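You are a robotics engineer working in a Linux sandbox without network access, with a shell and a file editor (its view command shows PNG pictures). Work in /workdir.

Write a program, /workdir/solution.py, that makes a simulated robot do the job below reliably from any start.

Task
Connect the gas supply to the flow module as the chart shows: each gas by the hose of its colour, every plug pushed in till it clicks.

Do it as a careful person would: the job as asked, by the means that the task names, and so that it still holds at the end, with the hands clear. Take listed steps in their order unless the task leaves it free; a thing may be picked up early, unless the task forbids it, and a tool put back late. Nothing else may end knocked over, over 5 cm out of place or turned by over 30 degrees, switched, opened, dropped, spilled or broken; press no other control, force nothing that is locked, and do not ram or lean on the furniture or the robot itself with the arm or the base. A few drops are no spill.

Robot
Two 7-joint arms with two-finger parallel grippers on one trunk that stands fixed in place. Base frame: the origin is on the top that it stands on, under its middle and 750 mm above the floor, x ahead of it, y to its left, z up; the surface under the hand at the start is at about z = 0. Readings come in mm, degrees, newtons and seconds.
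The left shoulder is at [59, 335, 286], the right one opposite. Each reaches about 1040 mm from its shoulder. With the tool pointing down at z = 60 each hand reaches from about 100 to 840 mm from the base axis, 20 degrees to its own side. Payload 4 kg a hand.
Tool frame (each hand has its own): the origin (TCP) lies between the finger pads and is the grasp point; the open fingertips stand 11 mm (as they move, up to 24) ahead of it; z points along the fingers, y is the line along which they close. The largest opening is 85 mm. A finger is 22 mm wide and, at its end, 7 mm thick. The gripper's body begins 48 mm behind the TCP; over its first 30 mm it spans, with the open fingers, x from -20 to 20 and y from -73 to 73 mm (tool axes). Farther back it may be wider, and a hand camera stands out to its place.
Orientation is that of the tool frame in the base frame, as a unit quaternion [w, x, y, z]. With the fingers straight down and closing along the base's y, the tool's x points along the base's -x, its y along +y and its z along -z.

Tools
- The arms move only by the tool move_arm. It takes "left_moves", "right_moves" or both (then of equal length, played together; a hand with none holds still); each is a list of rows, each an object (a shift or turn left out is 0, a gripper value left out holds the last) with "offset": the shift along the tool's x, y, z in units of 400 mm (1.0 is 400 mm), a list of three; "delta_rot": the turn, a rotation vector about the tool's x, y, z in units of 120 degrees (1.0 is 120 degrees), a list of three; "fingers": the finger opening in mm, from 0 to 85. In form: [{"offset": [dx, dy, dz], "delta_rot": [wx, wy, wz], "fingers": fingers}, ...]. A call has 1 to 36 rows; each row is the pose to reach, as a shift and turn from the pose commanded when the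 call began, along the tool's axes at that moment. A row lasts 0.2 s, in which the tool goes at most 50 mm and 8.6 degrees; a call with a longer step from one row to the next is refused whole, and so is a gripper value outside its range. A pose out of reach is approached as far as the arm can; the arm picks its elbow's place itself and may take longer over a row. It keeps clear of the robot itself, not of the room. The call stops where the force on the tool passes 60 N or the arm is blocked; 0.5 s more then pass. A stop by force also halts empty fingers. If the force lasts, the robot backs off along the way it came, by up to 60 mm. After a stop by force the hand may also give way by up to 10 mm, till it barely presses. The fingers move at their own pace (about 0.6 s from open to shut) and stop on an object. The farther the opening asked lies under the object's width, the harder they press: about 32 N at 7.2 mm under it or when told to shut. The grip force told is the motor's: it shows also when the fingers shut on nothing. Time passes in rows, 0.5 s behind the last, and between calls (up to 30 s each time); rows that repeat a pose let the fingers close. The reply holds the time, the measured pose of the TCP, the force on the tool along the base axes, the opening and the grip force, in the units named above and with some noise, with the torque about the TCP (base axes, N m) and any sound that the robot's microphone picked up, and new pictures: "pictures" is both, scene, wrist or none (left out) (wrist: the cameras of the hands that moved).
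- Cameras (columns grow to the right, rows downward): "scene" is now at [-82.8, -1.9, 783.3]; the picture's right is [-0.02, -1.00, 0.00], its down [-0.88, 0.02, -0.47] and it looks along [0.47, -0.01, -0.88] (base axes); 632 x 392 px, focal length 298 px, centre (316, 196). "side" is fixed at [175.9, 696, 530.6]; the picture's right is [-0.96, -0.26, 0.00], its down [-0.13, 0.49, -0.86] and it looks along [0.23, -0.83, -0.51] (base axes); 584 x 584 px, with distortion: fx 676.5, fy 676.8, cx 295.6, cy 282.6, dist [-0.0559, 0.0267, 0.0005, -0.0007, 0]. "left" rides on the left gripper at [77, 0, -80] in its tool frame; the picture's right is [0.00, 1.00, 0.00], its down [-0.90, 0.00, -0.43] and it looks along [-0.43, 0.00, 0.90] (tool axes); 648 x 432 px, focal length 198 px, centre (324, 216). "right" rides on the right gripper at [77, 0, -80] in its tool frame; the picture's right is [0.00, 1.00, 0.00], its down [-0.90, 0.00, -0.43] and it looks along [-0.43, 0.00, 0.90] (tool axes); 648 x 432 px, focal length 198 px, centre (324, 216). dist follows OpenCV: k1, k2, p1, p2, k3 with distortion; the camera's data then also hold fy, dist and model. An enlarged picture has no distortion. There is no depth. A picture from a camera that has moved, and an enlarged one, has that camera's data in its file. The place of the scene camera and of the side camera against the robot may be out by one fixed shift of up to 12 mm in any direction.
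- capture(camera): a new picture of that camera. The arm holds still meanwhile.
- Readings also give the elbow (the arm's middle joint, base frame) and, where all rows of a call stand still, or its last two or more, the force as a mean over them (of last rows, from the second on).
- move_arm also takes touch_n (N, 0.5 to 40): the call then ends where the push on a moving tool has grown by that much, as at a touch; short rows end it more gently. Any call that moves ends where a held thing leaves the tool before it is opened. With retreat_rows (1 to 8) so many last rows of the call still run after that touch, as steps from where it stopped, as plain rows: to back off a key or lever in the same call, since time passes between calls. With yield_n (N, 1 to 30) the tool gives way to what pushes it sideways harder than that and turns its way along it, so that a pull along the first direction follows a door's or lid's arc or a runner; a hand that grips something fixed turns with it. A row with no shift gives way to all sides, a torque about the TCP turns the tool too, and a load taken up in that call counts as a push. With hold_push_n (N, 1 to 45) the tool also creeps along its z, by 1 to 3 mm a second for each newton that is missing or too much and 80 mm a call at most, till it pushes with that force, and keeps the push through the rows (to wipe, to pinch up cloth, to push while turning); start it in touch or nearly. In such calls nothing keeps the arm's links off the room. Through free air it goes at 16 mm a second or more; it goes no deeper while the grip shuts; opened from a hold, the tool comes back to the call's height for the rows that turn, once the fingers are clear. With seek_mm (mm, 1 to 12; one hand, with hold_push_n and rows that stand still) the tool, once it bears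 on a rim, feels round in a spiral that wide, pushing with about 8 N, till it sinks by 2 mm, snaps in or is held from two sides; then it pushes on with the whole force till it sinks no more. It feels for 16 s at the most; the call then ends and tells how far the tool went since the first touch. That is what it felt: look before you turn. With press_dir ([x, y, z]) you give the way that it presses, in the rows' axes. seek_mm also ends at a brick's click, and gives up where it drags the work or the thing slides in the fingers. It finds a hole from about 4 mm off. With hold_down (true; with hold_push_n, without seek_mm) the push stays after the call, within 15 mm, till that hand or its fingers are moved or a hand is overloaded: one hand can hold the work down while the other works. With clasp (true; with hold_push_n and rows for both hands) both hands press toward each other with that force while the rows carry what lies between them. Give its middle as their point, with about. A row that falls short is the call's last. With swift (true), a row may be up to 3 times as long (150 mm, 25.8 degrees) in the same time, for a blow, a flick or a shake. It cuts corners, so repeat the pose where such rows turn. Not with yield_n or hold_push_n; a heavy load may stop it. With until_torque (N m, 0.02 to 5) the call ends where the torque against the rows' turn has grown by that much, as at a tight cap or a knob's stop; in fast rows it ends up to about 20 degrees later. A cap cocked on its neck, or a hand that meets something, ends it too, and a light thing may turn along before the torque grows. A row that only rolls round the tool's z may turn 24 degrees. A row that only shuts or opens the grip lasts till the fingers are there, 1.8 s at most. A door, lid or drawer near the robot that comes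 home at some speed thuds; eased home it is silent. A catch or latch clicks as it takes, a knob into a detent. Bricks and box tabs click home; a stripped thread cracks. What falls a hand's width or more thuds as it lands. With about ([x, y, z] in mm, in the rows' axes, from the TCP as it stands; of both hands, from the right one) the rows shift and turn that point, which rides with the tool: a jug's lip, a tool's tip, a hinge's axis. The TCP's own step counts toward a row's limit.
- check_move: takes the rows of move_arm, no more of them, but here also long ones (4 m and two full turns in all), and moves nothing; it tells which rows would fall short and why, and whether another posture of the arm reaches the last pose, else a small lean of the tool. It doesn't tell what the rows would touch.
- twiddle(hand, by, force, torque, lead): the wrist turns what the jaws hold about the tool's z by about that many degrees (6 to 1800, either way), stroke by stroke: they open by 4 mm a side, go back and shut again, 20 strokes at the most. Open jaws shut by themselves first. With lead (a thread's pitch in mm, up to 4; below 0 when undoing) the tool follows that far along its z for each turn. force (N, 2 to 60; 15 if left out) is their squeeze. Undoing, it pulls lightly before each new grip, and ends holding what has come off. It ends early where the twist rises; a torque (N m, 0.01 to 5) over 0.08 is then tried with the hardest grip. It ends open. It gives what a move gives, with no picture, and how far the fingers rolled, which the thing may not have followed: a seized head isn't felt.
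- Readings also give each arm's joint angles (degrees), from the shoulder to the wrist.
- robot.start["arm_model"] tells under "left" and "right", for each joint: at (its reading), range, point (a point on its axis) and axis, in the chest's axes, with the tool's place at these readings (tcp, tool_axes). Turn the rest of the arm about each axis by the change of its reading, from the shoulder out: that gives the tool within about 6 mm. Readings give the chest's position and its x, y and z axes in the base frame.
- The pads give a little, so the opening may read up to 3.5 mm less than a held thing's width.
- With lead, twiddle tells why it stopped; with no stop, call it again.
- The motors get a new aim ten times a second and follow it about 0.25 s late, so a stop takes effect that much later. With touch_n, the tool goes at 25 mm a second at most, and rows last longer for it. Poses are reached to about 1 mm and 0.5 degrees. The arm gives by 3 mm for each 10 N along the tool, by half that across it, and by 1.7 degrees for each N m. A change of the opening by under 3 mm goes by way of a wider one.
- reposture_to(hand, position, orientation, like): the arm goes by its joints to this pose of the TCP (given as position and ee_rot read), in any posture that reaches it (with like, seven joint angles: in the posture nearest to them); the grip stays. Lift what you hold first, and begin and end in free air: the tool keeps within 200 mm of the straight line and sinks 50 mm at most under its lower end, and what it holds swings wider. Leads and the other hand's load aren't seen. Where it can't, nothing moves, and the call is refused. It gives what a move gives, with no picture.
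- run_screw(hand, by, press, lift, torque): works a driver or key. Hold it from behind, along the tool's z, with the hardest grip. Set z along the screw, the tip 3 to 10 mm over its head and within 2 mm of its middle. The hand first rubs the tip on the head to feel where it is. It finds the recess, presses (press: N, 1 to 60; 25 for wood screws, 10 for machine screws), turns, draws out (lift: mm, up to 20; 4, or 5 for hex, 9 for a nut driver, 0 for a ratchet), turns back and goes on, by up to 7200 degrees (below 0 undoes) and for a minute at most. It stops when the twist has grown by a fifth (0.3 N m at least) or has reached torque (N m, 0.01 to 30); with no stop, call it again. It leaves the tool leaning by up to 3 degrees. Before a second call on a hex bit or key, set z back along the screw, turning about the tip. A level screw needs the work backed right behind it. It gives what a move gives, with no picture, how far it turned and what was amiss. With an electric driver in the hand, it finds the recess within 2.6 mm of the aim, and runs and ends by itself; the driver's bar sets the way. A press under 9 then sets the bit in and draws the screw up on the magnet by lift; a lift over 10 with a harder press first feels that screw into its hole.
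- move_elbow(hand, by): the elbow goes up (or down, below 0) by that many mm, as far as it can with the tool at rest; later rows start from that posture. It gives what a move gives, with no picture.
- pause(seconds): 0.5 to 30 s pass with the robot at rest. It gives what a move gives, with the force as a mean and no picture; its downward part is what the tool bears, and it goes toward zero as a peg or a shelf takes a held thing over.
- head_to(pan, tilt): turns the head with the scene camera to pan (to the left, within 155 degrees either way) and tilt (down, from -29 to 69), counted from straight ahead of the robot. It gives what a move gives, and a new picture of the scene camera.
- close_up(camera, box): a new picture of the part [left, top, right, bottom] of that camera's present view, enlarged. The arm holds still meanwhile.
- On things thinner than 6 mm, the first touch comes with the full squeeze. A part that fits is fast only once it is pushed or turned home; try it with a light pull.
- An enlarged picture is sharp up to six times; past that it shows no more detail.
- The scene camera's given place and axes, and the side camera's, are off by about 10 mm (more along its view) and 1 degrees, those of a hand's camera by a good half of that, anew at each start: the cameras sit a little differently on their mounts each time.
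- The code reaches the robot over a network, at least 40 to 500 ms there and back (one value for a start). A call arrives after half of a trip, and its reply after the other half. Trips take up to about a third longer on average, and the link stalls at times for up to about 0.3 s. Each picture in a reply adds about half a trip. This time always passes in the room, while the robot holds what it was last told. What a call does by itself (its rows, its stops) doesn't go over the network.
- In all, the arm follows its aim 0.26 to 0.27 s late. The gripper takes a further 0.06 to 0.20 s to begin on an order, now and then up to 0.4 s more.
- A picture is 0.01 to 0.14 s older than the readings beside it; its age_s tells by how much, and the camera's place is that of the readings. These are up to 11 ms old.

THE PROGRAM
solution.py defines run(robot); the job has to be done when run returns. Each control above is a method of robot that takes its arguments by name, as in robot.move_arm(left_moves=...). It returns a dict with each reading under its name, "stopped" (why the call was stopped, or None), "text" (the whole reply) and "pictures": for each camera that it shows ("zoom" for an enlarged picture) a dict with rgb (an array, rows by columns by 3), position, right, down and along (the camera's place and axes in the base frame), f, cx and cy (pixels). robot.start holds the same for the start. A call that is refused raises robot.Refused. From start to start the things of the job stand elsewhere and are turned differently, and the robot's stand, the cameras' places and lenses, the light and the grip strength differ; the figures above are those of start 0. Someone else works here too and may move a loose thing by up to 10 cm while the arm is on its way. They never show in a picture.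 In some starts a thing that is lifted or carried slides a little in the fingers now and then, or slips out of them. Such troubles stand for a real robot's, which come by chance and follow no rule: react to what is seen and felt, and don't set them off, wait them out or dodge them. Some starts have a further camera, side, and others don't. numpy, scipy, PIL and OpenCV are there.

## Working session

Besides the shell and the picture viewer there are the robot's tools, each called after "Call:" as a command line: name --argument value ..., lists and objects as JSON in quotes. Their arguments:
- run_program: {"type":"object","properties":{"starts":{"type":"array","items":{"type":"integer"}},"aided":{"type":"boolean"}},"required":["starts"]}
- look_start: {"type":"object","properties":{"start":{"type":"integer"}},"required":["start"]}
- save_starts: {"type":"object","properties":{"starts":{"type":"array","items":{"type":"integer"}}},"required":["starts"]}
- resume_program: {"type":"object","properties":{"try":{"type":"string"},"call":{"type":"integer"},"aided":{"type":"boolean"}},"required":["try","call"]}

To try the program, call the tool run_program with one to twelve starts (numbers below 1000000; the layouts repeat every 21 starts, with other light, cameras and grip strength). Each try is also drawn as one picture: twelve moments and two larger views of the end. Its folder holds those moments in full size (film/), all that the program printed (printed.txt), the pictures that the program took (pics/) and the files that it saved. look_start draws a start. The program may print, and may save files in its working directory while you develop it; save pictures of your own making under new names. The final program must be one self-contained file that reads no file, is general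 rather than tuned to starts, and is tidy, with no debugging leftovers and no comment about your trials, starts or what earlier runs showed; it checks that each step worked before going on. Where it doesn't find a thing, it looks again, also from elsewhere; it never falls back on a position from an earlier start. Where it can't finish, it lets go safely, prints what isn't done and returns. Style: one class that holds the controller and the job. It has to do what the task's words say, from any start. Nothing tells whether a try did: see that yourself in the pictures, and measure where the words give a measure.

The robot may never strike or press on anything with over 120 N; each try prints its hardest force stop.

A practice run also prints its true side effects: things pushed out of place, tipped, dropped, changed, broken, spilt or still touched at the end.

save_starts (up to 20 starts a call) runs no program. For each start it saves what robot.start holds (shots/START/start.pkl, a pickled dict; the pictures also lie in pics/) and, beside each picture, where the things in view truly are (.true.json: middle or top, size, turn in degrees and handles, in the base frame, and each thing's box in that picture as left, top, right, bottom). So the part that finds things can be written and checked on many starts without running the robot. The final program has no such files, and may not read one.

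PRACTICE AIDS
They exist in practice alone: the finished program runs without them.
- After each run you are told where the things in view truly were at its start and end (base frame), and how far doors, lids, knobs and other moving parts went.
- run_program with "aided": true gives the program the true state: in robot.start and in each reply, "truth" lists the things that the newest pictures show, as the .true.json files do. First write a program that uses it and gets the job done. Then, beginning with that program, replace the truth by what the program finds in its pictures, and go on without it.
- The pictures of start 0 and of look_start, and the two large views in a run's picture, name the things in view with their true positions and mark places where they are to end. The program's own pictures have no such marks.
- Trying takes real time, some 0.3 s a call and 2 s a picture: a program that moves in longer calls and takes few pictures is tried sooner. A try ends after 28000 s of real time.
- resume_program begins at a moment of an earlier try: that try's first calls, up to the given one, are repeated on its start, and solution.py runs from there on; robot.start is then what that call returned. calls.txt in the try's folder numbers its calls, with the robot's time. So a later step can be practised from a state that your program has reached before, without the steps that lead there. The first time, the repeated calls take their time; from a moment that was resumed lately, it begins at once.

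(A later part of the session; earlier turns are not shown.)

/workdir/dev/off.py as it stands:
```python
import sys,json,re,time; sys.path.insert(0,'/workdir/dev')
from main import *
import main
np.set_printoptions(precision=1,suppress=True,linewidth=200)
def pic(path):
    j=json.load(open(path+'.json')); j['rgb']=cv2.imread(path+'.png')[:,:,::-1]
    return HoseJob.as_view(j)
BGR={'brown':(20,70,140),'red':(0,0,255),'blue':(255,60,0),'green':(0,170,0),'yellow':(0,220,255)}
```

```bash
cd /workdir/dev; sed -n 420,980p main.py
```

```text
    """The tool pose that puts a held plug level, with its sleeve's middle at a point."""
    pose = np.array([0, 0, 0, yaw, hold[3], 0.])
    pose[:3] = centre - tool_axes(pose) @ hold[:3]
    return pose


def touching(places, yaws, tilts):
    """Tool poses with the fingertips on the bench, either side of things that lie at these places."""
    tilt = np.radians(tilts)
    height = FINGERTIP * np.cos(tilt) + PAD_HALF_WIDTH * np.abs(np.sin(tilt))
    level = places[:, :2] - ((height - PLUG_RADIUS) * np.tan(tilt))[:, None] * heading(yaws)[:, :2]
    return np.column_stack([level, height, yaws, tilts, 0 * tilts])


def raised(pose, height):
    return pose + [0, 0, height, 0, 0, 0]


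def gripper_outline(poses, openings):
    """Points on the outside of the fingers, the gripper's body, the wrist and the camera, for each pose."""
    sections = [(11, 7, 24), (11, 13, 14), (13, 15, 0), (14, 17, -13), (14, 31, -27), (18, 42, -48), (20, 52, -70)]
    fingers = np.concatenate([grid([-x, x], [-y, 0, y], [z]) for x, y, z in sections])
    wrist = [47 * heading(yaw) - [0, 0, back] for yaw in range(0, 360, 45) for back in (85, 160, 260)]
    points = np.concatenate([fingers, wrist, grid([45, 75, 105], [-30, 30], [-110, -68])])
    spread = np.zeros_like(points)
    spread[:len(fingers), 1] = np.sign(fingers[:, 1]) / 2
    local = points + np.reshape(openings, (-1, 1, 1)) * spread
    return poses[:, None, :3] + local @ tool_axes(poses).transpose(0, 2, 1)


def postures(hand, poses):
    """The joint angles that reach each pose with the elbow swung outward, well clear of the head."""
    axes = tool_axes(poses)
    line = poses[:, :3] - WRIST_TO_TCP * axes[:, :, 2] - SHOULDER[hand]
    span = np.linalg.norm(line, axis=1)
    lift = np.arccos(np.clip((UPPER_ARM ** 2 + span ** 2 - FOREARM ** 2) / (2 * UPPER_ARM * span), -1, 1))
    bend = np.arccos(np.clip((span ** 2 - UPPER_ARM ** 2 - FOREARM ** 2) / (2 * UPPER_ARM * FOREARM), -1, 1))
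    swing = np.full(len(poses), -SIDE[hand] * np.radians(ELBOW_SWING))
    upper = (Rotation.from_euler('ZYZ', np.column_stack([np.arctan2(line[:, 1], line[:, 0]), np.arccos(line[:, 2] / span), swing]))
             * Rotation.from_rotvec(np.outer(-lift, [0, 1, 0])))
    wrist = (upper * Rotation.from_rotvec(np.outer(bend, [0, 1, 0]))).inv() * Rotation.from_matrix(axes * [-1, -1, 1])
    joints = np.column_stack([upper.as_euler('ZYZ'), bend, wrist.as_euler('ZYZ')])
    return np.degrees(joints) * [-SIDE[hand], 1, SIDE[hand], 1, SIDE[hand], 1, SIDE[hand]]


def within_wrist_range(hand, poses):
    """The poses with their yaw counted as this arm's wrist can take it, and the degrees that its joints have to spare."""
    joints = postures(hand, poses)
    usual = SIDE[hand] * (80 - joints[:, 6])
    poses = poses.copy()
    poses[:, 3] = usual + wrap(poses[:, 3] - usual)
    return poses, np.minimum.reduce([170 - np.abs(joints[:, 6]), 6 * (145 - joints[:, 3]), 3 * (joints[:, 3] - 20)])


def grips_on(top, room, plug, hose):
    """Ways to take a plug by its sleeve, or else by its hose, with a cost for askew or crowded fingers.

    A grip's reach is the length from the fingers to the sleeve's middle: 0 for a grip on the sleeve.
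    """
    shift, skew, tilt = grid([2, -2, 5], np.arange(-50, 51, 10), [GRIP_TILT, 20]).T
    ways = [np.column_stack([plug.centre + np.outer(shift, heading(plug.yaw)), plug.yaw + skew, tilt, 24 + .45 * np.abs(skew),
                             0 * skew, plug.yaw + 0 * skew, (skew / 28) ** 2 + np.abs(shift - 2) / 16 + (tilt - GRIP_TILT) / 16])]
    skew, flip, tilt = grid(np.arange(-60, 61, 15), [0, 180], [0, 8, 16]).T
    for k in range(3, len(hose), 2):
        reach, line = HOSE_START + 5 * k + 0 * skew, hose[k, 3] + 180 + 0 * skew
        ways.append(np.column_stack([np.tile(hose[k, :3], (len(skew), 1)), line + skew + flip, tilt, 16 + .5 * np.abs(skew),
                                     reach, line, 2.5 + reach / 80 + (skew / 40) ** 2 + tilt / 16]))
    ways = np.concatenate(ways)
    places, (yaws, tilts, openings, reaches, lines, costs) = ways[:, :3], ways[:, 3:].T

    def under(image, along, across):
        return sample(top, image, places[:, None] + along[..., None] * heading(yaws)[:, None]
                      + across[..., None] * heading(yaws + 90)[:, None])

    along, out, side = grid(np.linspace(-12, 9, 8), [-1, 2, 5, 8], [-1, 1]).T
    crowded = np.clip(2.5 - under(room, along, side * (openings[:, None] / 2 + out)), 0, None)
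    along, share = grid(np.linspace(-12, 12, 9), np.linspace(-.5, .5, 9)).T
    foreign = under(top.coloured - top.tint[plug.colour], along, share * openings[:, None])
    costs = costs + .4 * crowded.max(1) + 10 * crowded.mean(1) + 25 * foreign.mean(1)
    return SimpleNamespace(poses=touching(places, yaws, tilts), openings=openings, reaches=reaches, lines=lines, costs=costs)


class HoseJob:
    """The controller of both arms and the job that they do."""

    def __init__(self, robot):
        self.robot = robot
        self.reading = robot.start
        self.aim = {hand: self.measured(hand, 0.) for hand in HANDS}
        self.hand = None
        self.lens = {}
        for hand in HANDS:
            view, axes = self.as_view(robot.start['pictures'][hand]), tool_axes(self.aim[hand])
            view.eye, view.axes = (view.eye - self.aim[hand][:3]) @ axes, axes.T @ view.axes
            self.lens[hand] = view
        self.fix = {hand: np.zeros(6) for hand in HANDS}
        self.boxes_seen_by = {}
        self.white = np.ones(3)
        self.gas = {}
        self.seated = set()
        self.tried = []

    # ---- Motion

    def measured(self, hand, near_yaw):
        """The hand's pose as last read, its yaw counted from the nearest full turn."""
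        w, x, y, z = self.reading[hand + '_ee_rot']
        axes = Rotation.from_quat([x, y, z, w]).as_matrix()
        yaw, pitch, roll = Rotation.from_matrix(axes * [-1, 1, -1]).as_euler('ZYX', degrees=True)
        return np.array([*self.reading[hand + '_position'], near_yaw + wrap(yaw - near_yaw), -pitch, roll])

    def rows(self, hand, path):
        """A list of poses as rows of move_arm."""
        start = self.aim[hand]
        axes = tool_axes(start)
        return [{'offset': ((pose[:3] - start[:3]) @ axes / 400).tolist(),
                 'delta_rot': (Rotation.from_matrix(axes.T @ tool_axes(pose)).as_rotvec(degrees=True) / 120).tolist()}
                for pose in path]

    def path(self, hand, goals, step, turn=8.):
        """Poses from the hand's aim through the goals, at most step mm and turn degrees apart."""
        path = [self.aim[hand]]
        for goal in goals:
            start, change = path[-1], goal - path[-1]
            count = int(max(np.linalg.norm(change[:3]) / step, np.linalg.norm(change[3:]) / turn)) + 1
            path += [start + change * k / count for k in range(1, count + 1)]
        return path[1:]

    def play(self, paths, fingers=None, rest=2, **options):
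        """Run the hands' paths together and let them settle. True if nothing stopped them."""
        count = max(map(len, paths.values())) + rest
        paths = {hand: path + path[-1:] * (count - len(path)) for hand, path in paths.items()}
        for first in range(0, count, 36):
            moves = {hand + '_moves': self.rows(hand, path[first:first + 36]) for hand, path in paths.items()}
            if fingers is not None:
                moves[self.hand + '_moves'][0]['fingers'] = fingers
            self.reading = self.robot.move_arm(**moves, **options)
            for hand, path in paths.items():
                self.aim[hand] = path[first:first + 36][-1]
            if self.reading['stopped']:
                break
        arrived = not self.reading['stopped']
        for hand in paths:
            at = self.measured(hand, self.aim[hand][3])
            arrived &= np.abs(at - paths[hand][-1]).max() < 6
            self.aim[hand] = at
        return arrived

    def move(self, *goals, step=45., **options):
        """Move the working hand through the goals."""
        return self.play({self.hand: self.path(self.hand, goals, step)}, **options)

    def bring(self, hand, *goals, **options):
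        """Make this the working hand and move it through the goals, while the other one parks."""
        paths = {hand: self.path(hand, goals, 45.)}
        if self.hand not in (hand, None):
            paths[self.hand] = self.path(self.hand, [PARKED[self.hand]], 48.)
        self.hand = hand
        return self.play(paths, **options)

    def park_both(self):
        paths = {}
        for hand, pose in self.aim.items():
            back = np.array([min(pose[0], PARKED[hand][0]), pose[1], max(pose[2], 250), pose[3] + 25 * SIDE[hand], 0, 0])
            paths[hand] = self.path(hand, [back, PARKED[hand]] if abs(pose[1]) < 400 else [PARKED[hand]], 45.)
        self.play(paths)
        self.hand = None

    def in_reach(self, *goals):
        rows = self.rows(self.hand, self.path(self.hand, goals, 120., 30.))
        return 'every row is in reach' in self.robot.check_move(**{self.hand + '_moves': rows})['text']

    def touch_down(self, pose):
        """Lower the hand at a pose on the bench till it touches. Gives how far above that pose it did."""
        if not self.move(raised(pose, 18), step=30., rest=1):
            return np.inf
        self.move(raised(pose, -5), step=2.5, rest=1, touch_n=3)
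        return self.aim[self.hand][2] - pose[2]

    def grip(self):
        """Shut the fingers, and give the width of what is between them."""
        self.reading = self.robot.move_arm(**{self.hand + '_moves': [{'fingers': 0}]})
        return self.width

    @property
    def width(self):
        return self.reading[self.hand + '_grip_width']

    def let_go(self, opening=26):
        """Open the fingers and draw them back, clear of what they held."""
        pose = self.aim[self.hand]
        self.move(pose, fingers=max(opening, self.width), rest=3)
        away = np.append(-30 * tool_axes(pose)[:, 2], [0, 0, 0])
        self.move(pose + away, raised(pose + away, max(120 - pose[2], 20)), step=30., rest=0)

    def clearance(self, poses, openings):
        """How far the hand stays, at each pose, from the boxes, the chart, the seated plugs and the robot."""
        points = gripper_outline(poses, openings)
        level, height = points[..., :2], points[..., 2]
        gaps = [np.linalg.norm(level, axis=2) - MAST_RADIUS]
        gaps += [np.linalg.norm(level - base[:2], axis=2) - ARM_BASE_RADIUS for base in SHOULDER.values()]
        for index, box in enumerate(self.boxes):
            before, aside = (box[:3] - points) @ heading(box[3]), (points - box[:3]) @ heading(box[3] + 90)
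            gaps += [np.maximum.reduce([before, height - BOX_HEIGHT - 4, np.abs(aside) - 250]), before + CHART_SETBACK]
            gaps += [np.maximum.reduce([before - 55, np.abs(aside - (2 - k) * SOCKET_PITCH) - 12, height - box[2] - 10])
                     for k in range(5) if (index, k) in self.seated]
        return np.min(gaps, (0, 2))

    # ---- Pictures

    @staticmethod
    def as_view(picture):
        return SimpleNamespace(image=picture['rgb'].astype(np.float32), eye=np.array(picture['position'], float),
                               axes=np.stack([picture['right'], picture['down'], picture['along']], 1),
                               f=picture['f'], centre=np.array([picture['cx'], picture['cy']]))

    def zoom(self, camera, whole, pixels):
        """An enlarged view of that part of the camera's whole view which holds these pixels."""
        size = np.array(whole.image.shape[1::-1])
        pixels = np.clip(pixels, 0, size)
        half = np.maximum(np.ptp(pixels, axis=0) / size, 1 / 6).max() * size / 2
        middle = np.clip((pixels.min(0) + pixels.max(0)) / 2, half, size - half)
        box = [int(round(edge)) for edge in (*(middle - half), *(middle + half))]
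        return self.as_view(self.robot.close_up(camera=camera, box=box)['pictures']['zoom'])

    def raw_look(self, points):
        """The working hand's enlarged view of these points, with the camera where it is said to be."""
        pose, whole = self.aim[self.hand], SimpleNamespace(**vars(self.lens[self.hand]))
        whole.eye, whole.axes = pose[:3] + tool_axes(pose) @ whole.eye, tool_axes(pose) @ whole.axes
        return self.zoom(self.hand, whole, project(remounted(whole, self.fix[self.hand]), points))

    def look(self, points):
        return remounted(self.raw_look(points), self.fix[self.hand])

    # ---- The sockets

    @property
    def boxes(self):
        return self.boxes_seen_by[self.hand]

    def calibrate(self, hand):
        """Find the sockets with this hand's camera, and from several views its true mounting too."""
        for x, y, z, tilt in ((330, 0, 200, 28), (300, 30, 240, 32), (360, -30, 260, 20), (250, 0, 200, 28)):
            self.bring(hand, np.array([x, y, z, 0., tilt, 0.]), fingers=85, rest=3)
            wide = self.raw_look(grid([x + 60, x + 200], [y - 380, y + 380], [SOCKET_HEIGHT]))
            boxes = find_boxes(wide)
            if boxes is not None:
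                break
        else:
            return False
        views = [wide]
        order = (0, 1) if hand == 'right' else (1, 0)
        for index, turn in zip(np.repeat(order, 2), (0, 40, -40, 0) if hand == 'right' else (0, -40, 40, 0)):
            box = boxes[index]
            stand = box[:3] - 50 * heading(box[3]) - 30 * heading(box[3] + turn) + [0, 0, 100]
            self.move(np.array([*stand, box[3] + turn, 12., 0.]), rest=3)
            views.append(self.raw_look((socket_row(box)[:, None] + grid([0], [-24, 24], [-24, 24])).reshape(-1, 3)))
        self.fix[hand], self.boxes_seen_by[hand], error = adjust(views, boxes)
        return error < .3

    def socket(self, socket):
        """The place and the yaw of a socket, which is named by its box and its count from the left."""
        box = self.boxes[socket[0]]
        return socket_row(box)[socket[1]], box[3]

    def before_boxes(self, point):
        box = min(self.boxes, key=lambda box: np.linalg.norm(box[:3] - point))
        return (box[:3] - point) @ heading(box[3])

    def read_chart(self):
        """The flow module's inlet number for each colour, or None."""
        for pan, tilt, far in ((0, 42, 640), (0, 36, 700), (10, 45, 640), (-10, 45, 640), (0, 30, 900)):
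            whole = self.as_view(self.robot.head_to(pan=pan, tilt=tilt)['pictures']['scene'])
            numbers = chart_numbers(self.zoom('scene', whole, project(whole, grid([480, far], [-300, 300], [90, 440]))))
            if numbers:
                return numbers
        return None

    def assign_gases(self, numbers):
        """Give each outlet the colour of its ring, and each inlet the colour that the chart gives its number."""
        supply = self.boxes[0]
        self.move(np.array([*(supply[:3] - 90 * heading(supply[3]) + [0, 0, 110]), supply[3], 12., 0.]), rest=3)
        view = self.look((socket_row(supply)[:, None] + grid([0], [-24, 24], [-24, 24])).reshape(-1, 3))
        face = sample(view, view.image, socket_row(supply)[:4] - SOCKET_PITCH / 2 * heading(supply[3] + 90))
        view.image = view.image / np.median(face, 0) * 128
        shown = np.array([tint[0] for tint in tints(ring_colours(view, supply)[None]).values()])
        colours, outlets = linear_sum_assignment(-shown)
        for colour, outlet in zip(COLOURS, outlets):
            self.gas[0, int(outlet)] = self.gas[1, numbers[colour] - 1] = colour
        return shown[colours, outlets].min() > .3

    # ---- The bench

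    def survey(self, shift=(0, 0)):
        """A map of the whole bench before the boxes, as seen from high above."""
        face = self.boxes[:, 0].mean()
        self.move(np.array([face - 160 + shift[0], shift[1], 375, 0, -5, 0.]), fingers=85, rest=3)
        xs = (-20, face / 2, face + 40)
        views = [self.look(grid(xs[k:k + 2], [-15 * side, 490 * side], [0])) for k in (0, 1) for side in (1, -1)]
        return top_view(views, (xs[0], -520), (xs[2], 520), 1.)

    def map_round(self, point, reach):
        low, high = point[:2] - reach, point[:2] + reach
        top = top_view([self.look(grid(*zip(low, high), [PLUG_RADIUS]))], low, high, .5)
        self.white = top.white / top.white.mean()
        return top

    def loose_plugs(self, top):
        """The plugs on the map that are not in a socket."""
        plugs = []
        for colour in COLOURS:
            sockets = [self.socket(socket) for socket in self.seated if self.gas[socket] == colour]
            homes = [place - COLLAR_END * heading(yaw) for place, yaw in sockets]
            plugs += [plug for plug in find_plugs(top, colour, homes) if self.before_boxes(plug.centre) > 3][:2 - len(homes)]
        return plugs

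    def socket_for(self, plug, hose):
        """The open socket of the plug's colour; of two, the one on that side where its hose lies."""
        sockets = [socket for socket, colour in self.gas.items() if colour == plug.colour and socket not in self.seated]
        return min(sockets, key=lambda socket: np.linalg.norm(self.socket(socket)[0] - hose[-1, :3]))

    def best_grip(self, top, room, plug, hose, socket, hands):
        """The cheapest way for one of these hands to take the plug, without touching anything fixed."""
        grips = grips_on(top, room, plug, hose)
        on_sleeve = grips.reaches == 0
        clearance = self.clearance(grips.poses, grips.openings)
        place, yaw = self.socket(socket)
        choices = []
        for hand in hands:
            poses, spare = within_wrist_range(hand, grips.poses)
            spare_at_socket = within_wrist_range(hand, np.array([[*place, yaw, 0, 0]]))[1]
            costs = (grips.costs + np.clip(12 - clearance, 0, None) / 12 + np.clip(60 - spare, 0, None) / 30
                     + np.abs(poses[:, 3]) / 300 + on_sleeve * np.clip(30 - spare_at_socket, 0, None) / 30
                     + .2 * (hand != self.hand))
            for earlier in self.tried:
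                if np.linalg.norm(earlier.plug.centre - plug.centre) < 10:
                    alike = on_sleeve == (earlier.reach == 0)
                    costs += alike * (.8 + .8 * (hand == earlier.hand) * (np.abs(grips.reaches - earlier.reach) < 25))
            costs[(clearance < 3) | (spare < 15)] = np.inf
            k = costs.argmin()
            choices.append(SimpleNamespace(plug=plug, socket=socket, hand=hand, pose=poses[k], opening=grips.openings[k],
                                           reach=grips.reaches[k], line=grips.lines[k], cost=costs[k]))
        return min(choices, key=lambda grip: grip.cost)

    def next_grip(self, top, room, plugs):
        """The grip to make next. Plugs close to the boxes go first, before connected hoses cover them."""
        grips = []
        for plug in plugs:
            hose = trace_hose(top, plug)
            grip = self.best_grip(top, room, plug, hose, self.socket_for(plug, hose), HANDS)
            distance = self.before_boxes(plug.centre)
            half_done = any(self.gas[socket] == plug.colour for socket in self.seated)
            grip.cost += distance / 300 - 3.5 * (distance < 70) - .3 * half_done + max(1.4 - plug.score, 0) * 3
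            grips.append(grip)
        return min((grip for grip in grips if np.isfinite(grip.cost)), key=lambda grip: grip.cost, default=None)

    # ---- Handling a plug

    def refined(self, grip):
        """The grip on the sleeve as a close look from above shows it; None if the plug has left."""
        top = self.map_round(grip.plug.centre, 65)
        plugs = self.loose_plugs(top)
        same = [plug for plug in plugs if plug.colour == grip.plug.colour and np.linalg.norm(plug.centre - grip.plug.centre) < 25]
        if not same:
            return None
        plug = min(same, key=lambda plug: np.linalg.norm(plug.centre - grip.plug.centre))
        better = self.best_grip(top, free_room(top, plugs), plug, [], grip.socket, [self.hand])
        return better if np.isfinite(better.cost) and abs(better.pose[3] - grip.pose[3]) < 60 else None

    def take(self, grip):
        """Lower the open fingers for a grip and shut them. True if they hold what they should."""
        if abs(self.aim[self.hand][3] - grip.pose[3]) > 5:
            self.move(raised(grip.pose, 70), fingers=grip.opening, rest=0)
        self.move(raised(grip.pose, 45), fingers=grip.opening, rest=0)
        height = self.touch_down(grip.pose)
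        if height < (7 if grip.reach == 0 else 3):
            self.move(raised(grip.pose, height + (1 if grip.reach == 0 else .3)), rest=0)
            if (11 < self.grip() < 19) if grip.reach == 0 else (.8 < self.grip() < 9):
                return True
        self.let_go(grip.opening)
        return False

    def hold_seen(self, colour, expected):
        """How the plug sits in the fingers now; None if it is gone or sits too badly to be pushed in."""
        if not 11 < self.width < 15.5:
            return None
        lens = remounted(self.lens[self.hand], self.fix[self.hand])
        view = self.zoom(self.hand, lens, project(lens, expected[:3] + grid([-38, 28], [-20, 20], [-4, 4])))
        view.eye, view.axes = lens.eye, lens.axes
        view.image = view.image / self.white / np.percentile(view.image, 75)
        hold = fit_hold(view, colour, expected)
        return hold if hold is not None and 2 < hold[3] < 28 and -9 < hold[0] < 5 else None

    def push(self, yaw, force, **options):
        """Push the held plug along its axis. True if it clicked."""
        way = tool_axes(self.aim[self.hand]).T @ heading(yaw)
        self.play({self.hand: [self.aim[self.hand]]}, rest=1 if options else 8, hold_push_n=force, press_dir=way.tolist(), **options)
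        return 'snap' in str(self.reading.get('heard'))

    def insert(self, colour, socket, hold):
        """Carry the held plug to its socket and push it in. True if it is home."""
        place, yaw = self.socket(socket)

        def before(gap, height=place[2]):
            return carrying(hold, np.append(place[:2], height) - (PIN_END + gap) * heading(yaw), yaw)

        if not self.move(before(45, CARRY_HEIGHT), before(25, CARRY_HEIGHT - 10), step=30., rest=0):
            return False
        for width in (4, 5, 6):
            self.move(before(12), step=15.)
            hold = self.hold_seen(colour, hold)
            if hold is None:
                return False
            self.move(before(2), step=5.)
            clicked = self.push(yaw, PUSH, seek_mm=width)
            pose = self.aim[self.hand]
            gap = (place - pose[:3] - tool_axes(pose) @ hold[:3]) @ heading(yaw) - COLLAR_END
            if not clicked and gap < 8:
                clicked = self.push(yaw, PUSH + 7)
            if clicked:
                return True
        self.move(before(12), step=15.)
        return False

    def lay_down(self, top, room, grip):
        """Bring the held plug, or drag it by its held hose, to a free place where it can be taken."""
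        start = self.aim[self.hand]
        spots = grid(np.arange(130, self.boxes[:, 0].min() - 70, 15), np.arange(-345, 346, 15), [PLUG_RADIUS])
        back = grip.plug.centre - spots
        way = np.linalg.norm(spots[:, :2] - start[:2], axis=1)
        lines = np.degrees(np.arctan2(back[:, 1], back[:, 0])) * (grip.reach > 0)
        yaws = grip.pose[3] + np.clip(wrap(lines - grip.line), -80, 80) if grip.reach else lines
        poses, spare = within_wrist_range(self.hand, touching(spots, yaws, grip.pose[4] + 0 * yaws))
        ends = spots + grip.reach * heading(lines)
        free = np.min([sample(top, room, ends + along * heading(lines)) for along in (-15, 0, 15, 30)], 0)
        costs = way / 200 + np.abs(lines) / 150 - np.minimum(free, 28) / 10
        faults = [self.clearance(poses, 26) < 12, spare < 25, np.abs(poses[:, 3] - start[3]) > 200,
                  self.clearance(touching(ends, lines, GRIP_TILT + 0 * lines), 26) < 30,
                  np.linalg.norm(back, axis=1) < grip.reach + 35]
        faults += [np.linalg.norm(spots - self.socket(socket)[0], axis=1) > HOSE_LENGTH - 70 - grip.reach
                   for socket in self.seated if self.gas[socket] == grip.plug.colour]
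        pose = poses[(costs + np.array([100, 100, 100, 10, 5, 100][:len(faults)]) @ faults).argmin()]
        height = max(start[2] - pose[2], 22) if grip.reach else CARRY_HEIGHT - PLUG_RADIUS
        self.move(raised(start, pose[2] + height - start[2]), raised(pose, height), step=25., rest=0)
        if self.width > .8:
            self.touch_down(pose)
            self.move(raised(self.aim[self.hand], 1), rest=0)
        self.let_go()

    def handle(self, top, room, grip):
        """Make one grip, and with it either connect the plug or lay it where it is easier to take."""
        arrived = self.bring(grip.hand, raised(grip.pose, 110), fingers=grip.opening, rest=3)
        closer = self.refined(grip) if arrived and grip.reach == 0 else grip
        self.tried.append(grip)
        if not arrived or closer is None:
            return
        grip = closer
        if not self.in_reach(grip.pose) or not self.take(grip):
            return
        if grip.reach == 0:
            pose = self.aim[self.hand]
            hold = np.append((grip.plug.centre + [0, 0, np.clip(pose[2] - grip.pose[2] - 1, -2, 2)] - pose[:3]) @ tool_axes(pose), pose[4])
            back = pose + np.append(-22 * heading(pose[3]), [0, 0, 0])
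            lift = back if self.clearance(back[None], 14)[0] > 5 else pose
            self.move(raised(lift, 5), raised(lift, CARRY_HEIGHT - PLUG_RADIUS), step=20., rest=1)
            hold = self.hold_seen(grip.plug.colour, hold * [1, 0, 1, 1])
            if hold is not None and self.insert(grip.plug.colour, grip.socket, hold):
                self.seated.add(grip.socket)
                self.let_go()
                return
        if self.width > .8:
            self.lay_down(top, room, grip)
        else:
            self.let_go()

    # ---- Checking

    def press_home(self, socket, gap):
        """Take a plug that stands out of its socket by the sleeve, and push it in."""
        place, yaw = self.socket(socket)
        hold = np.array([0, 0, FINGERTIP - 4.5, GRIP_TILT])
        pose = carrying(hold, place - (COLLAR_END + gap) * heading(yaw), yaw)
        self.move(raised(pose, 60), raised(pose, 15), fingers=28, step=30., rest=0)
        if self.move(pose, step=4., touch_n=6) and 11 < self.grip() < 19:
            self.push(yaw, PUSH + 4)
        self.let_go()

    def inspect(self, index):
        """Look closely at one box, note which plugs are in it and press home any that stand out. True if none did."""
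        box = self.boxes[index]
        hand = self.hand if within_wrist_range(self.hand, np.array([[*box, 0, 0]]))[1][0] > 45 else HANDS[self.hand == 'left']
        box = self.boxes_seen_by[hand][index]
        self.bring(hand, np.array([*(box[:3] - 55 * heading(box[3]) + [0, 0, 130]), box[3], 0., 0.]), fingers=85, rest=3)
        top = self.map_round(box[:3] - 30 * heading(box[3]), np.array([65, 150]))
        gaps = {(index, k): socket_gap(top, self.gas[index, k], *self.socket((index, k))) for k in range(5)}
        self.seated = (self.seated - set(gaps)) | {socket for socket, gap in gaps.items() if gap is not None}
        standing_out = {socket: gap for socket, gap in gaps.items() if gap is not None and gap > 1.2}
        for socket, gap in standing_out.items():
            self.press_home(socket, gap)
        return not standing_out

    # ---- The job

    def prepare(self):
        """Read the chart and find the sockets. Gives what is amiss, or None."""
        self.park_both()
        numbers = self.read_chart()
        if not numbers:
            return 'the chart could not be read'
        for hand in HANDS:
            if not any(self.calibrate(hand) for _ in range(2)):
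                return 'the sockets could not be found'
        if not any(self.assign_gases(numbers) for _ in range(2)):
            return 'the colours of the outlets could not be told'
        return None

    def connect_all(self):
        """Connect plug after plug, looking afresh each time. Gives what is amiss, or None."""
        viewpoints = [(0, 0), (-40, 130), (-40, -130), (40, 60), (40, -60), (-90, 0)]
        fruitless = 0
        for _ in range(60):
            if len(self.seated) == len(self.gas):
                if all([self.inspect(0), self.inspect(1)]) and len(self.seated) == len(self.gas):
                    return None
                continue
            top = self.survey(viewpoints[fruitless])
            gaps = {socket: socket_gap(top, self.gas[socket], *self.socket(socket)) for socket in self.seated}
            for index in {socket[0] for socket, gap in gaps.items() if gap is None or gap > 4 or fruitless == 1}:
                self.inspect(index)
            plugs = self.loose_plugs(top)
            room = free_room(top, plugs)
            grip = self.next_grip(top, room, plugs)
            fruitless = 0 if grip else fruitless + 1
            if grip:
                self.handle(top, room, grip)
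            elif fruitless == len(viewpoints):
                break
        missing = [f"{colour} to {('the supply', f'inlet {socket[1] + 1}')[socket[0]]}"
                   for socket, colour in self.gas.items() if socket not in self.seated]
        return 'not connected: ' + ', '.join(missing) if missing else 'a plug may not be fully home'

    def run(self):
        try:
            trouble = self.prepare() or self.connect_all()
        except self.robot.Refused as refusal:
            trouble = f'the robot refused a call ({refusal})'
            if self.hand:
                self.let_go()
        self.park_both()
        print(f'Not done: {trouble}.' if trouble else 'All five hoses are connected.')


def run(robot):
    HoseJob(robot).run()
```

```bash
cd /workdir/dev; cat dbg.py; echo ------; cat lg.py; echo -----; cat mm.py; echo ----; cat t7.py; echo ----; cat e6.py; ls ../runs; ls
```

```text
# ---- development logging (not part of the final program)
import pickle as _pk, time as _t
np.set_printoptions(precision=1, suppress=True, linewidth=220)
_L = open('log.txt', 'w', buffering=1); _N = [0]; _J = [None]
def _log(*a):
    j = _J[0]; print(f"[{j.reading['clock']:.0f}]" if j else '', *a, file=_L)
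def _g(g):
    return None if g is None else f"{g.plug.colour} at {g.plug.centre[:2]} yaw {g.plug.yaw:.0f} sc {g.plug.score:.2f} -> {g.socket} {g.hand} reach {g.reach:.0f} pose {g.pose} open {g.opening:.0f} cost {g.cost:.2f}"
def _save(name, im):
    _N[0] += 1; n = f'd{_N[0]:03d}_{name}.jpg'; cv2.imwrite(n, im); return n
def _map(top, plugs, g):
    im = np.clip(top.image[:, :, ::-1] * 150, 0, 255).astype(np.uint8).copy()
    for p in plugs:
        cv2.arrowedLine(im, project(top, p.centre).astype(int), project(top, p.centre + 33 * heading(p.yaw)).astype(int), (255, 0, 255), 1, tipLength=.3)
    if g is not None:
        for s in (1, -1):
            c = grid([-11, 11], [s * g.opening / 2, s * (g.opening / 2 + 7)], [23.6])[[0, 1, 3, 2]] @ tool_axes(g.pose).T + g.pose[:3]
            cv2.polylines(im, [project(top, c).astype(np.int32)], True, (255, 255, 255), 1)
    return im
def _wrap(name, after):
    f = getattr(HoseJob, name)
    def w(self, *a, **k):
        _J[0] = self; r = f(self, *a, **k); after(self, r, *a, **k); return r
    setattr(HoseJob, name, w)
def _play(s, r, paths, **k):
    R = s.reading
    if not r or R.get('heard'):
        _log('   play', 'ok' if r else 'STOP', str(R['stopped'])[:110], 'heard', R.get('heard'), {h: (s.aim[h] - p[-1]) for h, p in paths.items()}, {h: R[h + '_ft_force'] for h in paths})
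    for h in paths:
        if abs(R[h + '_joint angles'][6]) > 168 or R[h + '_joint angles'][5] < 0: _log('   joints', h, R[h + '_joint angles'])
_wrap('play', _play)
_wrap('calibrate', lambda s, r, h: _log('calibrate', h, r, s.fix[h], s.boxes_seen_by.get(h, np.zeros(1)).ravel()))
_wrap('prepare', lambda s, r: _log('prepare', r, [c for _, c in sorted(s.gas.items())]))
_wrap('next_grip', lambda s, r, top, room, plugs: _log(f'NEXT seated {len(s.seated)} loose {len(plugs)}', _g(r), _save('map', _map(top, plugs, r))))
_wrap('map_round', lambda s, r, *a: setattr(s, '_top', r))
_wrap('refined', lambda s, r, g: _log(' refined', _g(r), _save('near', _map(s._top, [r.plug] if r else [], r))))
_wrap('touch_down', lambda s, r, p: _log(' touch', round(r, 1)))
_wrap('take', lambda s, r, g: _log(' take', r, s.width))
_wrap('in_reach', lambda s, r, *a: r or _log(' NOT in reach', a))
_wrap('hold_seen', lambda s, r, c, e: _log(' hold', r, 'exp', e, 'w', s.width))
_wrap('push', lambda s, r, yaw, f, **k: _log(' push', r, k, s.reading.get(f'the {s.hand} tool went since the first touch'), s.aim[s.hand]))
_wrap('insert', lambda s, r, c, so, h: _log(' INSERT', c, so, r))
_wrap('lay_down', lambda s, r, *a: _log(' LAID', s.aim[s.hand]))
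_wrap('press_home', lambda s, r, so, g: _log(' PRESS', so, g))
_wrap('inspect', lambda s, r, i: _log(' INSPECT', i, r, [None if g is None else round(float(g), 1) for g in (socket_gap(s._top, s.gas[i, k], *s.socket((i, k))) for k in range(5))], _save('insp', _map(s._top, [], None))))
_wrap('survey', lambda s, r, *a: _log('survey gaps', {f'{so[0]}{so[1]}': None if g is None else round(float(g), 1) for so in sorted(s.seated) for g in [socket_gap(r, s.gas[so], *s.socket(so))]}))
------
import sys,re
# compact log view: lg.py run from to
L=open(sys.argv[1]+'/log.txt').read().split('\n'); a=float(sys.argv[2]) if len(sys.argv)>2 else 0; b=float(sys.argv[3]) if len(sys.argv)>3 else 1e9
out=[]
for l in L:
    m=re.match(r'\[(\d+)\] +(.*)',l)
    if not m: continue
    t=int(m[1]); x=re.sub(r'\s+',' ',m[2]).replace('[ ','[').replace(' ]',']')
    if not a<=t<=b or x.startswith(('survey gaps','calibrate','prepare')): continue
    if x.startswith('play STOP') and ('as much as was asked' in x or 'heard snap' in x): continue
    if x.startswith('NEXT'):
        m=re.match(r'NEXT seated (\d+) loose (\d+) (\w+) at \[(\S+) (\S+)\] yaw (\S+) sc (\S+) -> \((\d), (\d)\) (\w+) reach (\S+) pose \[\S+ \S+ \S+ (\S+) (\S+) \S+\] open \S+ cost (\S+) d(\d+)',x)
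        out.append('\n'+(f'{t} s{m[1]}l{m[2]} {m[3]}({float(m[4]):.0f},{float(m[5]):.0f},{m[6]})>{m[8]}{m[9]} {m[10][0].upper()} r{m[11]} y{float(m[12]):.0f} c{float(m[14]):.1f} d{m[15]}' if m else f'{t} {x}'))
    elif x.startswith('refined'): out.append('ref '+('None' if 'None' in x else re.search(r'cost (\S+)',x)[1]))
    elif x.startswith('hold'): out.append('h'+(re.match(r'hold (\[.*?\])',x)[1] if not x.startswith('hold None') else 'None w'+x.split()[-1]))
    elif x.startswith('push'): out.append('push '+x.split()[1][0]+('' if x.split()[1]=='True' else str(re.findall(r'\[.*?\]',x)[:1])))
    elif x.startswith('INSERT'): out.append('INS '+x.split()[-1])
    elif x.startswith('LAID'): out.append('LAID '+','.join(f'{float(v):.0f}' for v in x[6:-1].split()[:4]))
    elif x.startswith('play'): out.append(re.sub(r'array|heard None|stopped in row \d+ \(\w+ hand\):|\'','',x)[5:150])
    elif x.startswith('touch'): 
        if abs(float(x.split()[1]))>2: out.append(x)
    elif x.startswith('take'):
        if 'False' in x: out.append(x)
    else: out.append(x[:120])
print(' | '.join(out))
-----
import sys,cv2,glob,numpy as np
run=sys.argv[1]; ims=[]
for n in sys.argv[2:]:
    f=glob.glob(f'{run}/d{int(n):03d}_*')[0]; im=cv2.imread(f)
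    if 'map' in f: im=im[:-30,170:-170]
    im=cv2.resize(im,(530,int(530*im.shape[0]/im.shape[1])),interpolation=cv2.INTER_AREA) if 'near' not in f else cv2.resize(im,(345,345))
    o=np.zeros((350,530,3),np.uint8); h=min(350,im.shape[0]); o[:h,:im.shape[1]]=im[:h]
    cv2.putText(o,n,(4,340),0,.6,(255,0,255),2); ims.append(o)
while len(ims)%3: ims.append(ims[0]*0)
cv2.imwrite('/tmp/a.png',np.vstack([np.hstack(ims[i:i+3]) for i in range(0,len(ims),3)]))
----
from off import *
import pickle,glob
exec(open('dbg.py').read().replace("open('log.txt', 'w', buffering=1)","sys.stdout").replace("f'd{_N[0]:03d}","f'/tmp/d{_N[0]:03d}"))
for s in (0,3,7,11,16,19):
    class R: start=pickle.load(open(f'/workdir/shots/{s}/start.pkl','rb'))
    j=HoseJob(R); j.hand='left'
    d=f'/workdir/runs/007_start{s}/'; a=np.array(re.findall(r'-?\d+\.\d*',open(d+'printed.txt').read().split('\n')[1]),float)
    j.boxes_seen_by={h:a[6:14].reshape(2,4) for h in HANDS}
    for k,c in enumerate(COLOURS): j.gas[0,k]=j.gas[1,(1,3,0,4,2)[k]]=c
    vs=[remounted(pic(p[:-4]),a[:6]) for p in sorted(glob.glob(d+'pics/*zoom.png'))[6:8]]
    t=time.time(); top=top_view(vs,(-20,-520),(a[6]+40,520),1.); plugs=j.loose_plugs(top); room=free_room(top,plugs); g=j.next_grip(top,room,plugs); print(round(time.time()-t,1))
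    if s in (0,16,7):
      for p in plugs:
        h=trace_hose(top,p); print('     ',_g(j.best_grip(top,room,p,h,j.socket_for(p,h),HANDS)))
    j.hand=g.hand; j.aim[g.hand]=g.pose; j.move=lambda *a,**k: print('  move',a); j.let_go=lambda:0; j.touch_down=lambda p:0
    j.lay_down(top,room,g)
----
def run(robot):
    j=HoseJob(robot); out=open('log.txt','w',buffering=1); np.set_printoptions(precision=0,suppress=True,linewidth=200)
    def note(tag,h): print(tag,h,round(j.reading['clock'],1),j.aim[h],np.array(j.reading[h+'_joint angles']),np.array(j.reading[h+'_elbow']),j.reading['stopped'],file=out)
    def swing(h,pose,tag):
        pose=np.array(pose,float); x,y,z,w=Rotation.from_matrix(tool_axes(pose)).as_quat()
        try: j.reading=robot.reposture_to(hand=h,position=pose[:3].tolist(),orientation=[w,x,y,z],like=postures(h,pose[None])[0].tolist())
        except robot.Refused as e: print('refused',e,file=out)
        j.aim[h]=j.measured(h,pose[3]); j.hand=h; note(tag,h)
    def mv(tag,*g): j.move(*[np.array(p,float) for p in g],step=30.); note(tag,j.hand)
    for h in HANDS: swing(h,PARKED[h],'park')
    print(j.reading['text'],file=out)
    S=[265,0,375,0,-5,0]; h='right'
    for pick,sock in (([330,20,-90],-318),([250,-100,-170],-272),([200,100,-120],247),([300,-150,50],-226),([130,0,-90],-318)):
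        swing(h,S,'survey')
        swing(h,[*pick[:2],135,pick[2],12,0],'hover')
        mv('low',[*pick[:2],55,pick[2],12,0],[*pick[:2],95,pick[2],12,0])
        mv('stand',[350,sock,95,0,12,0])
        mv('near',[372,sock,62,0,12,0])
        mv('up',[365,sock,150,0,12,0])
    j.reading=robot.move_elbow(hand=h,by=-30); note('elbow',h)
    swing(h,PARKED[h],'park')
003_start0
004_start0
005_start0
006_start0
007_start0
007_start11
007_start16
007_start19
007_start3
007_start7
008_start16
008_start7
009_start7
at.py
base.py
dbg.py
e1.py
e2.py
e3.py
e4.py
e5.py
e6.py
geo.py
kin.py
lg.py
main.py
main_v0.py
main_v1.py
mm.py
mont.py
off.py
t1.py
t2.py
t3.py
t4.py
t4b.py
t5.py
t6.py
t7.py
t8.py
```

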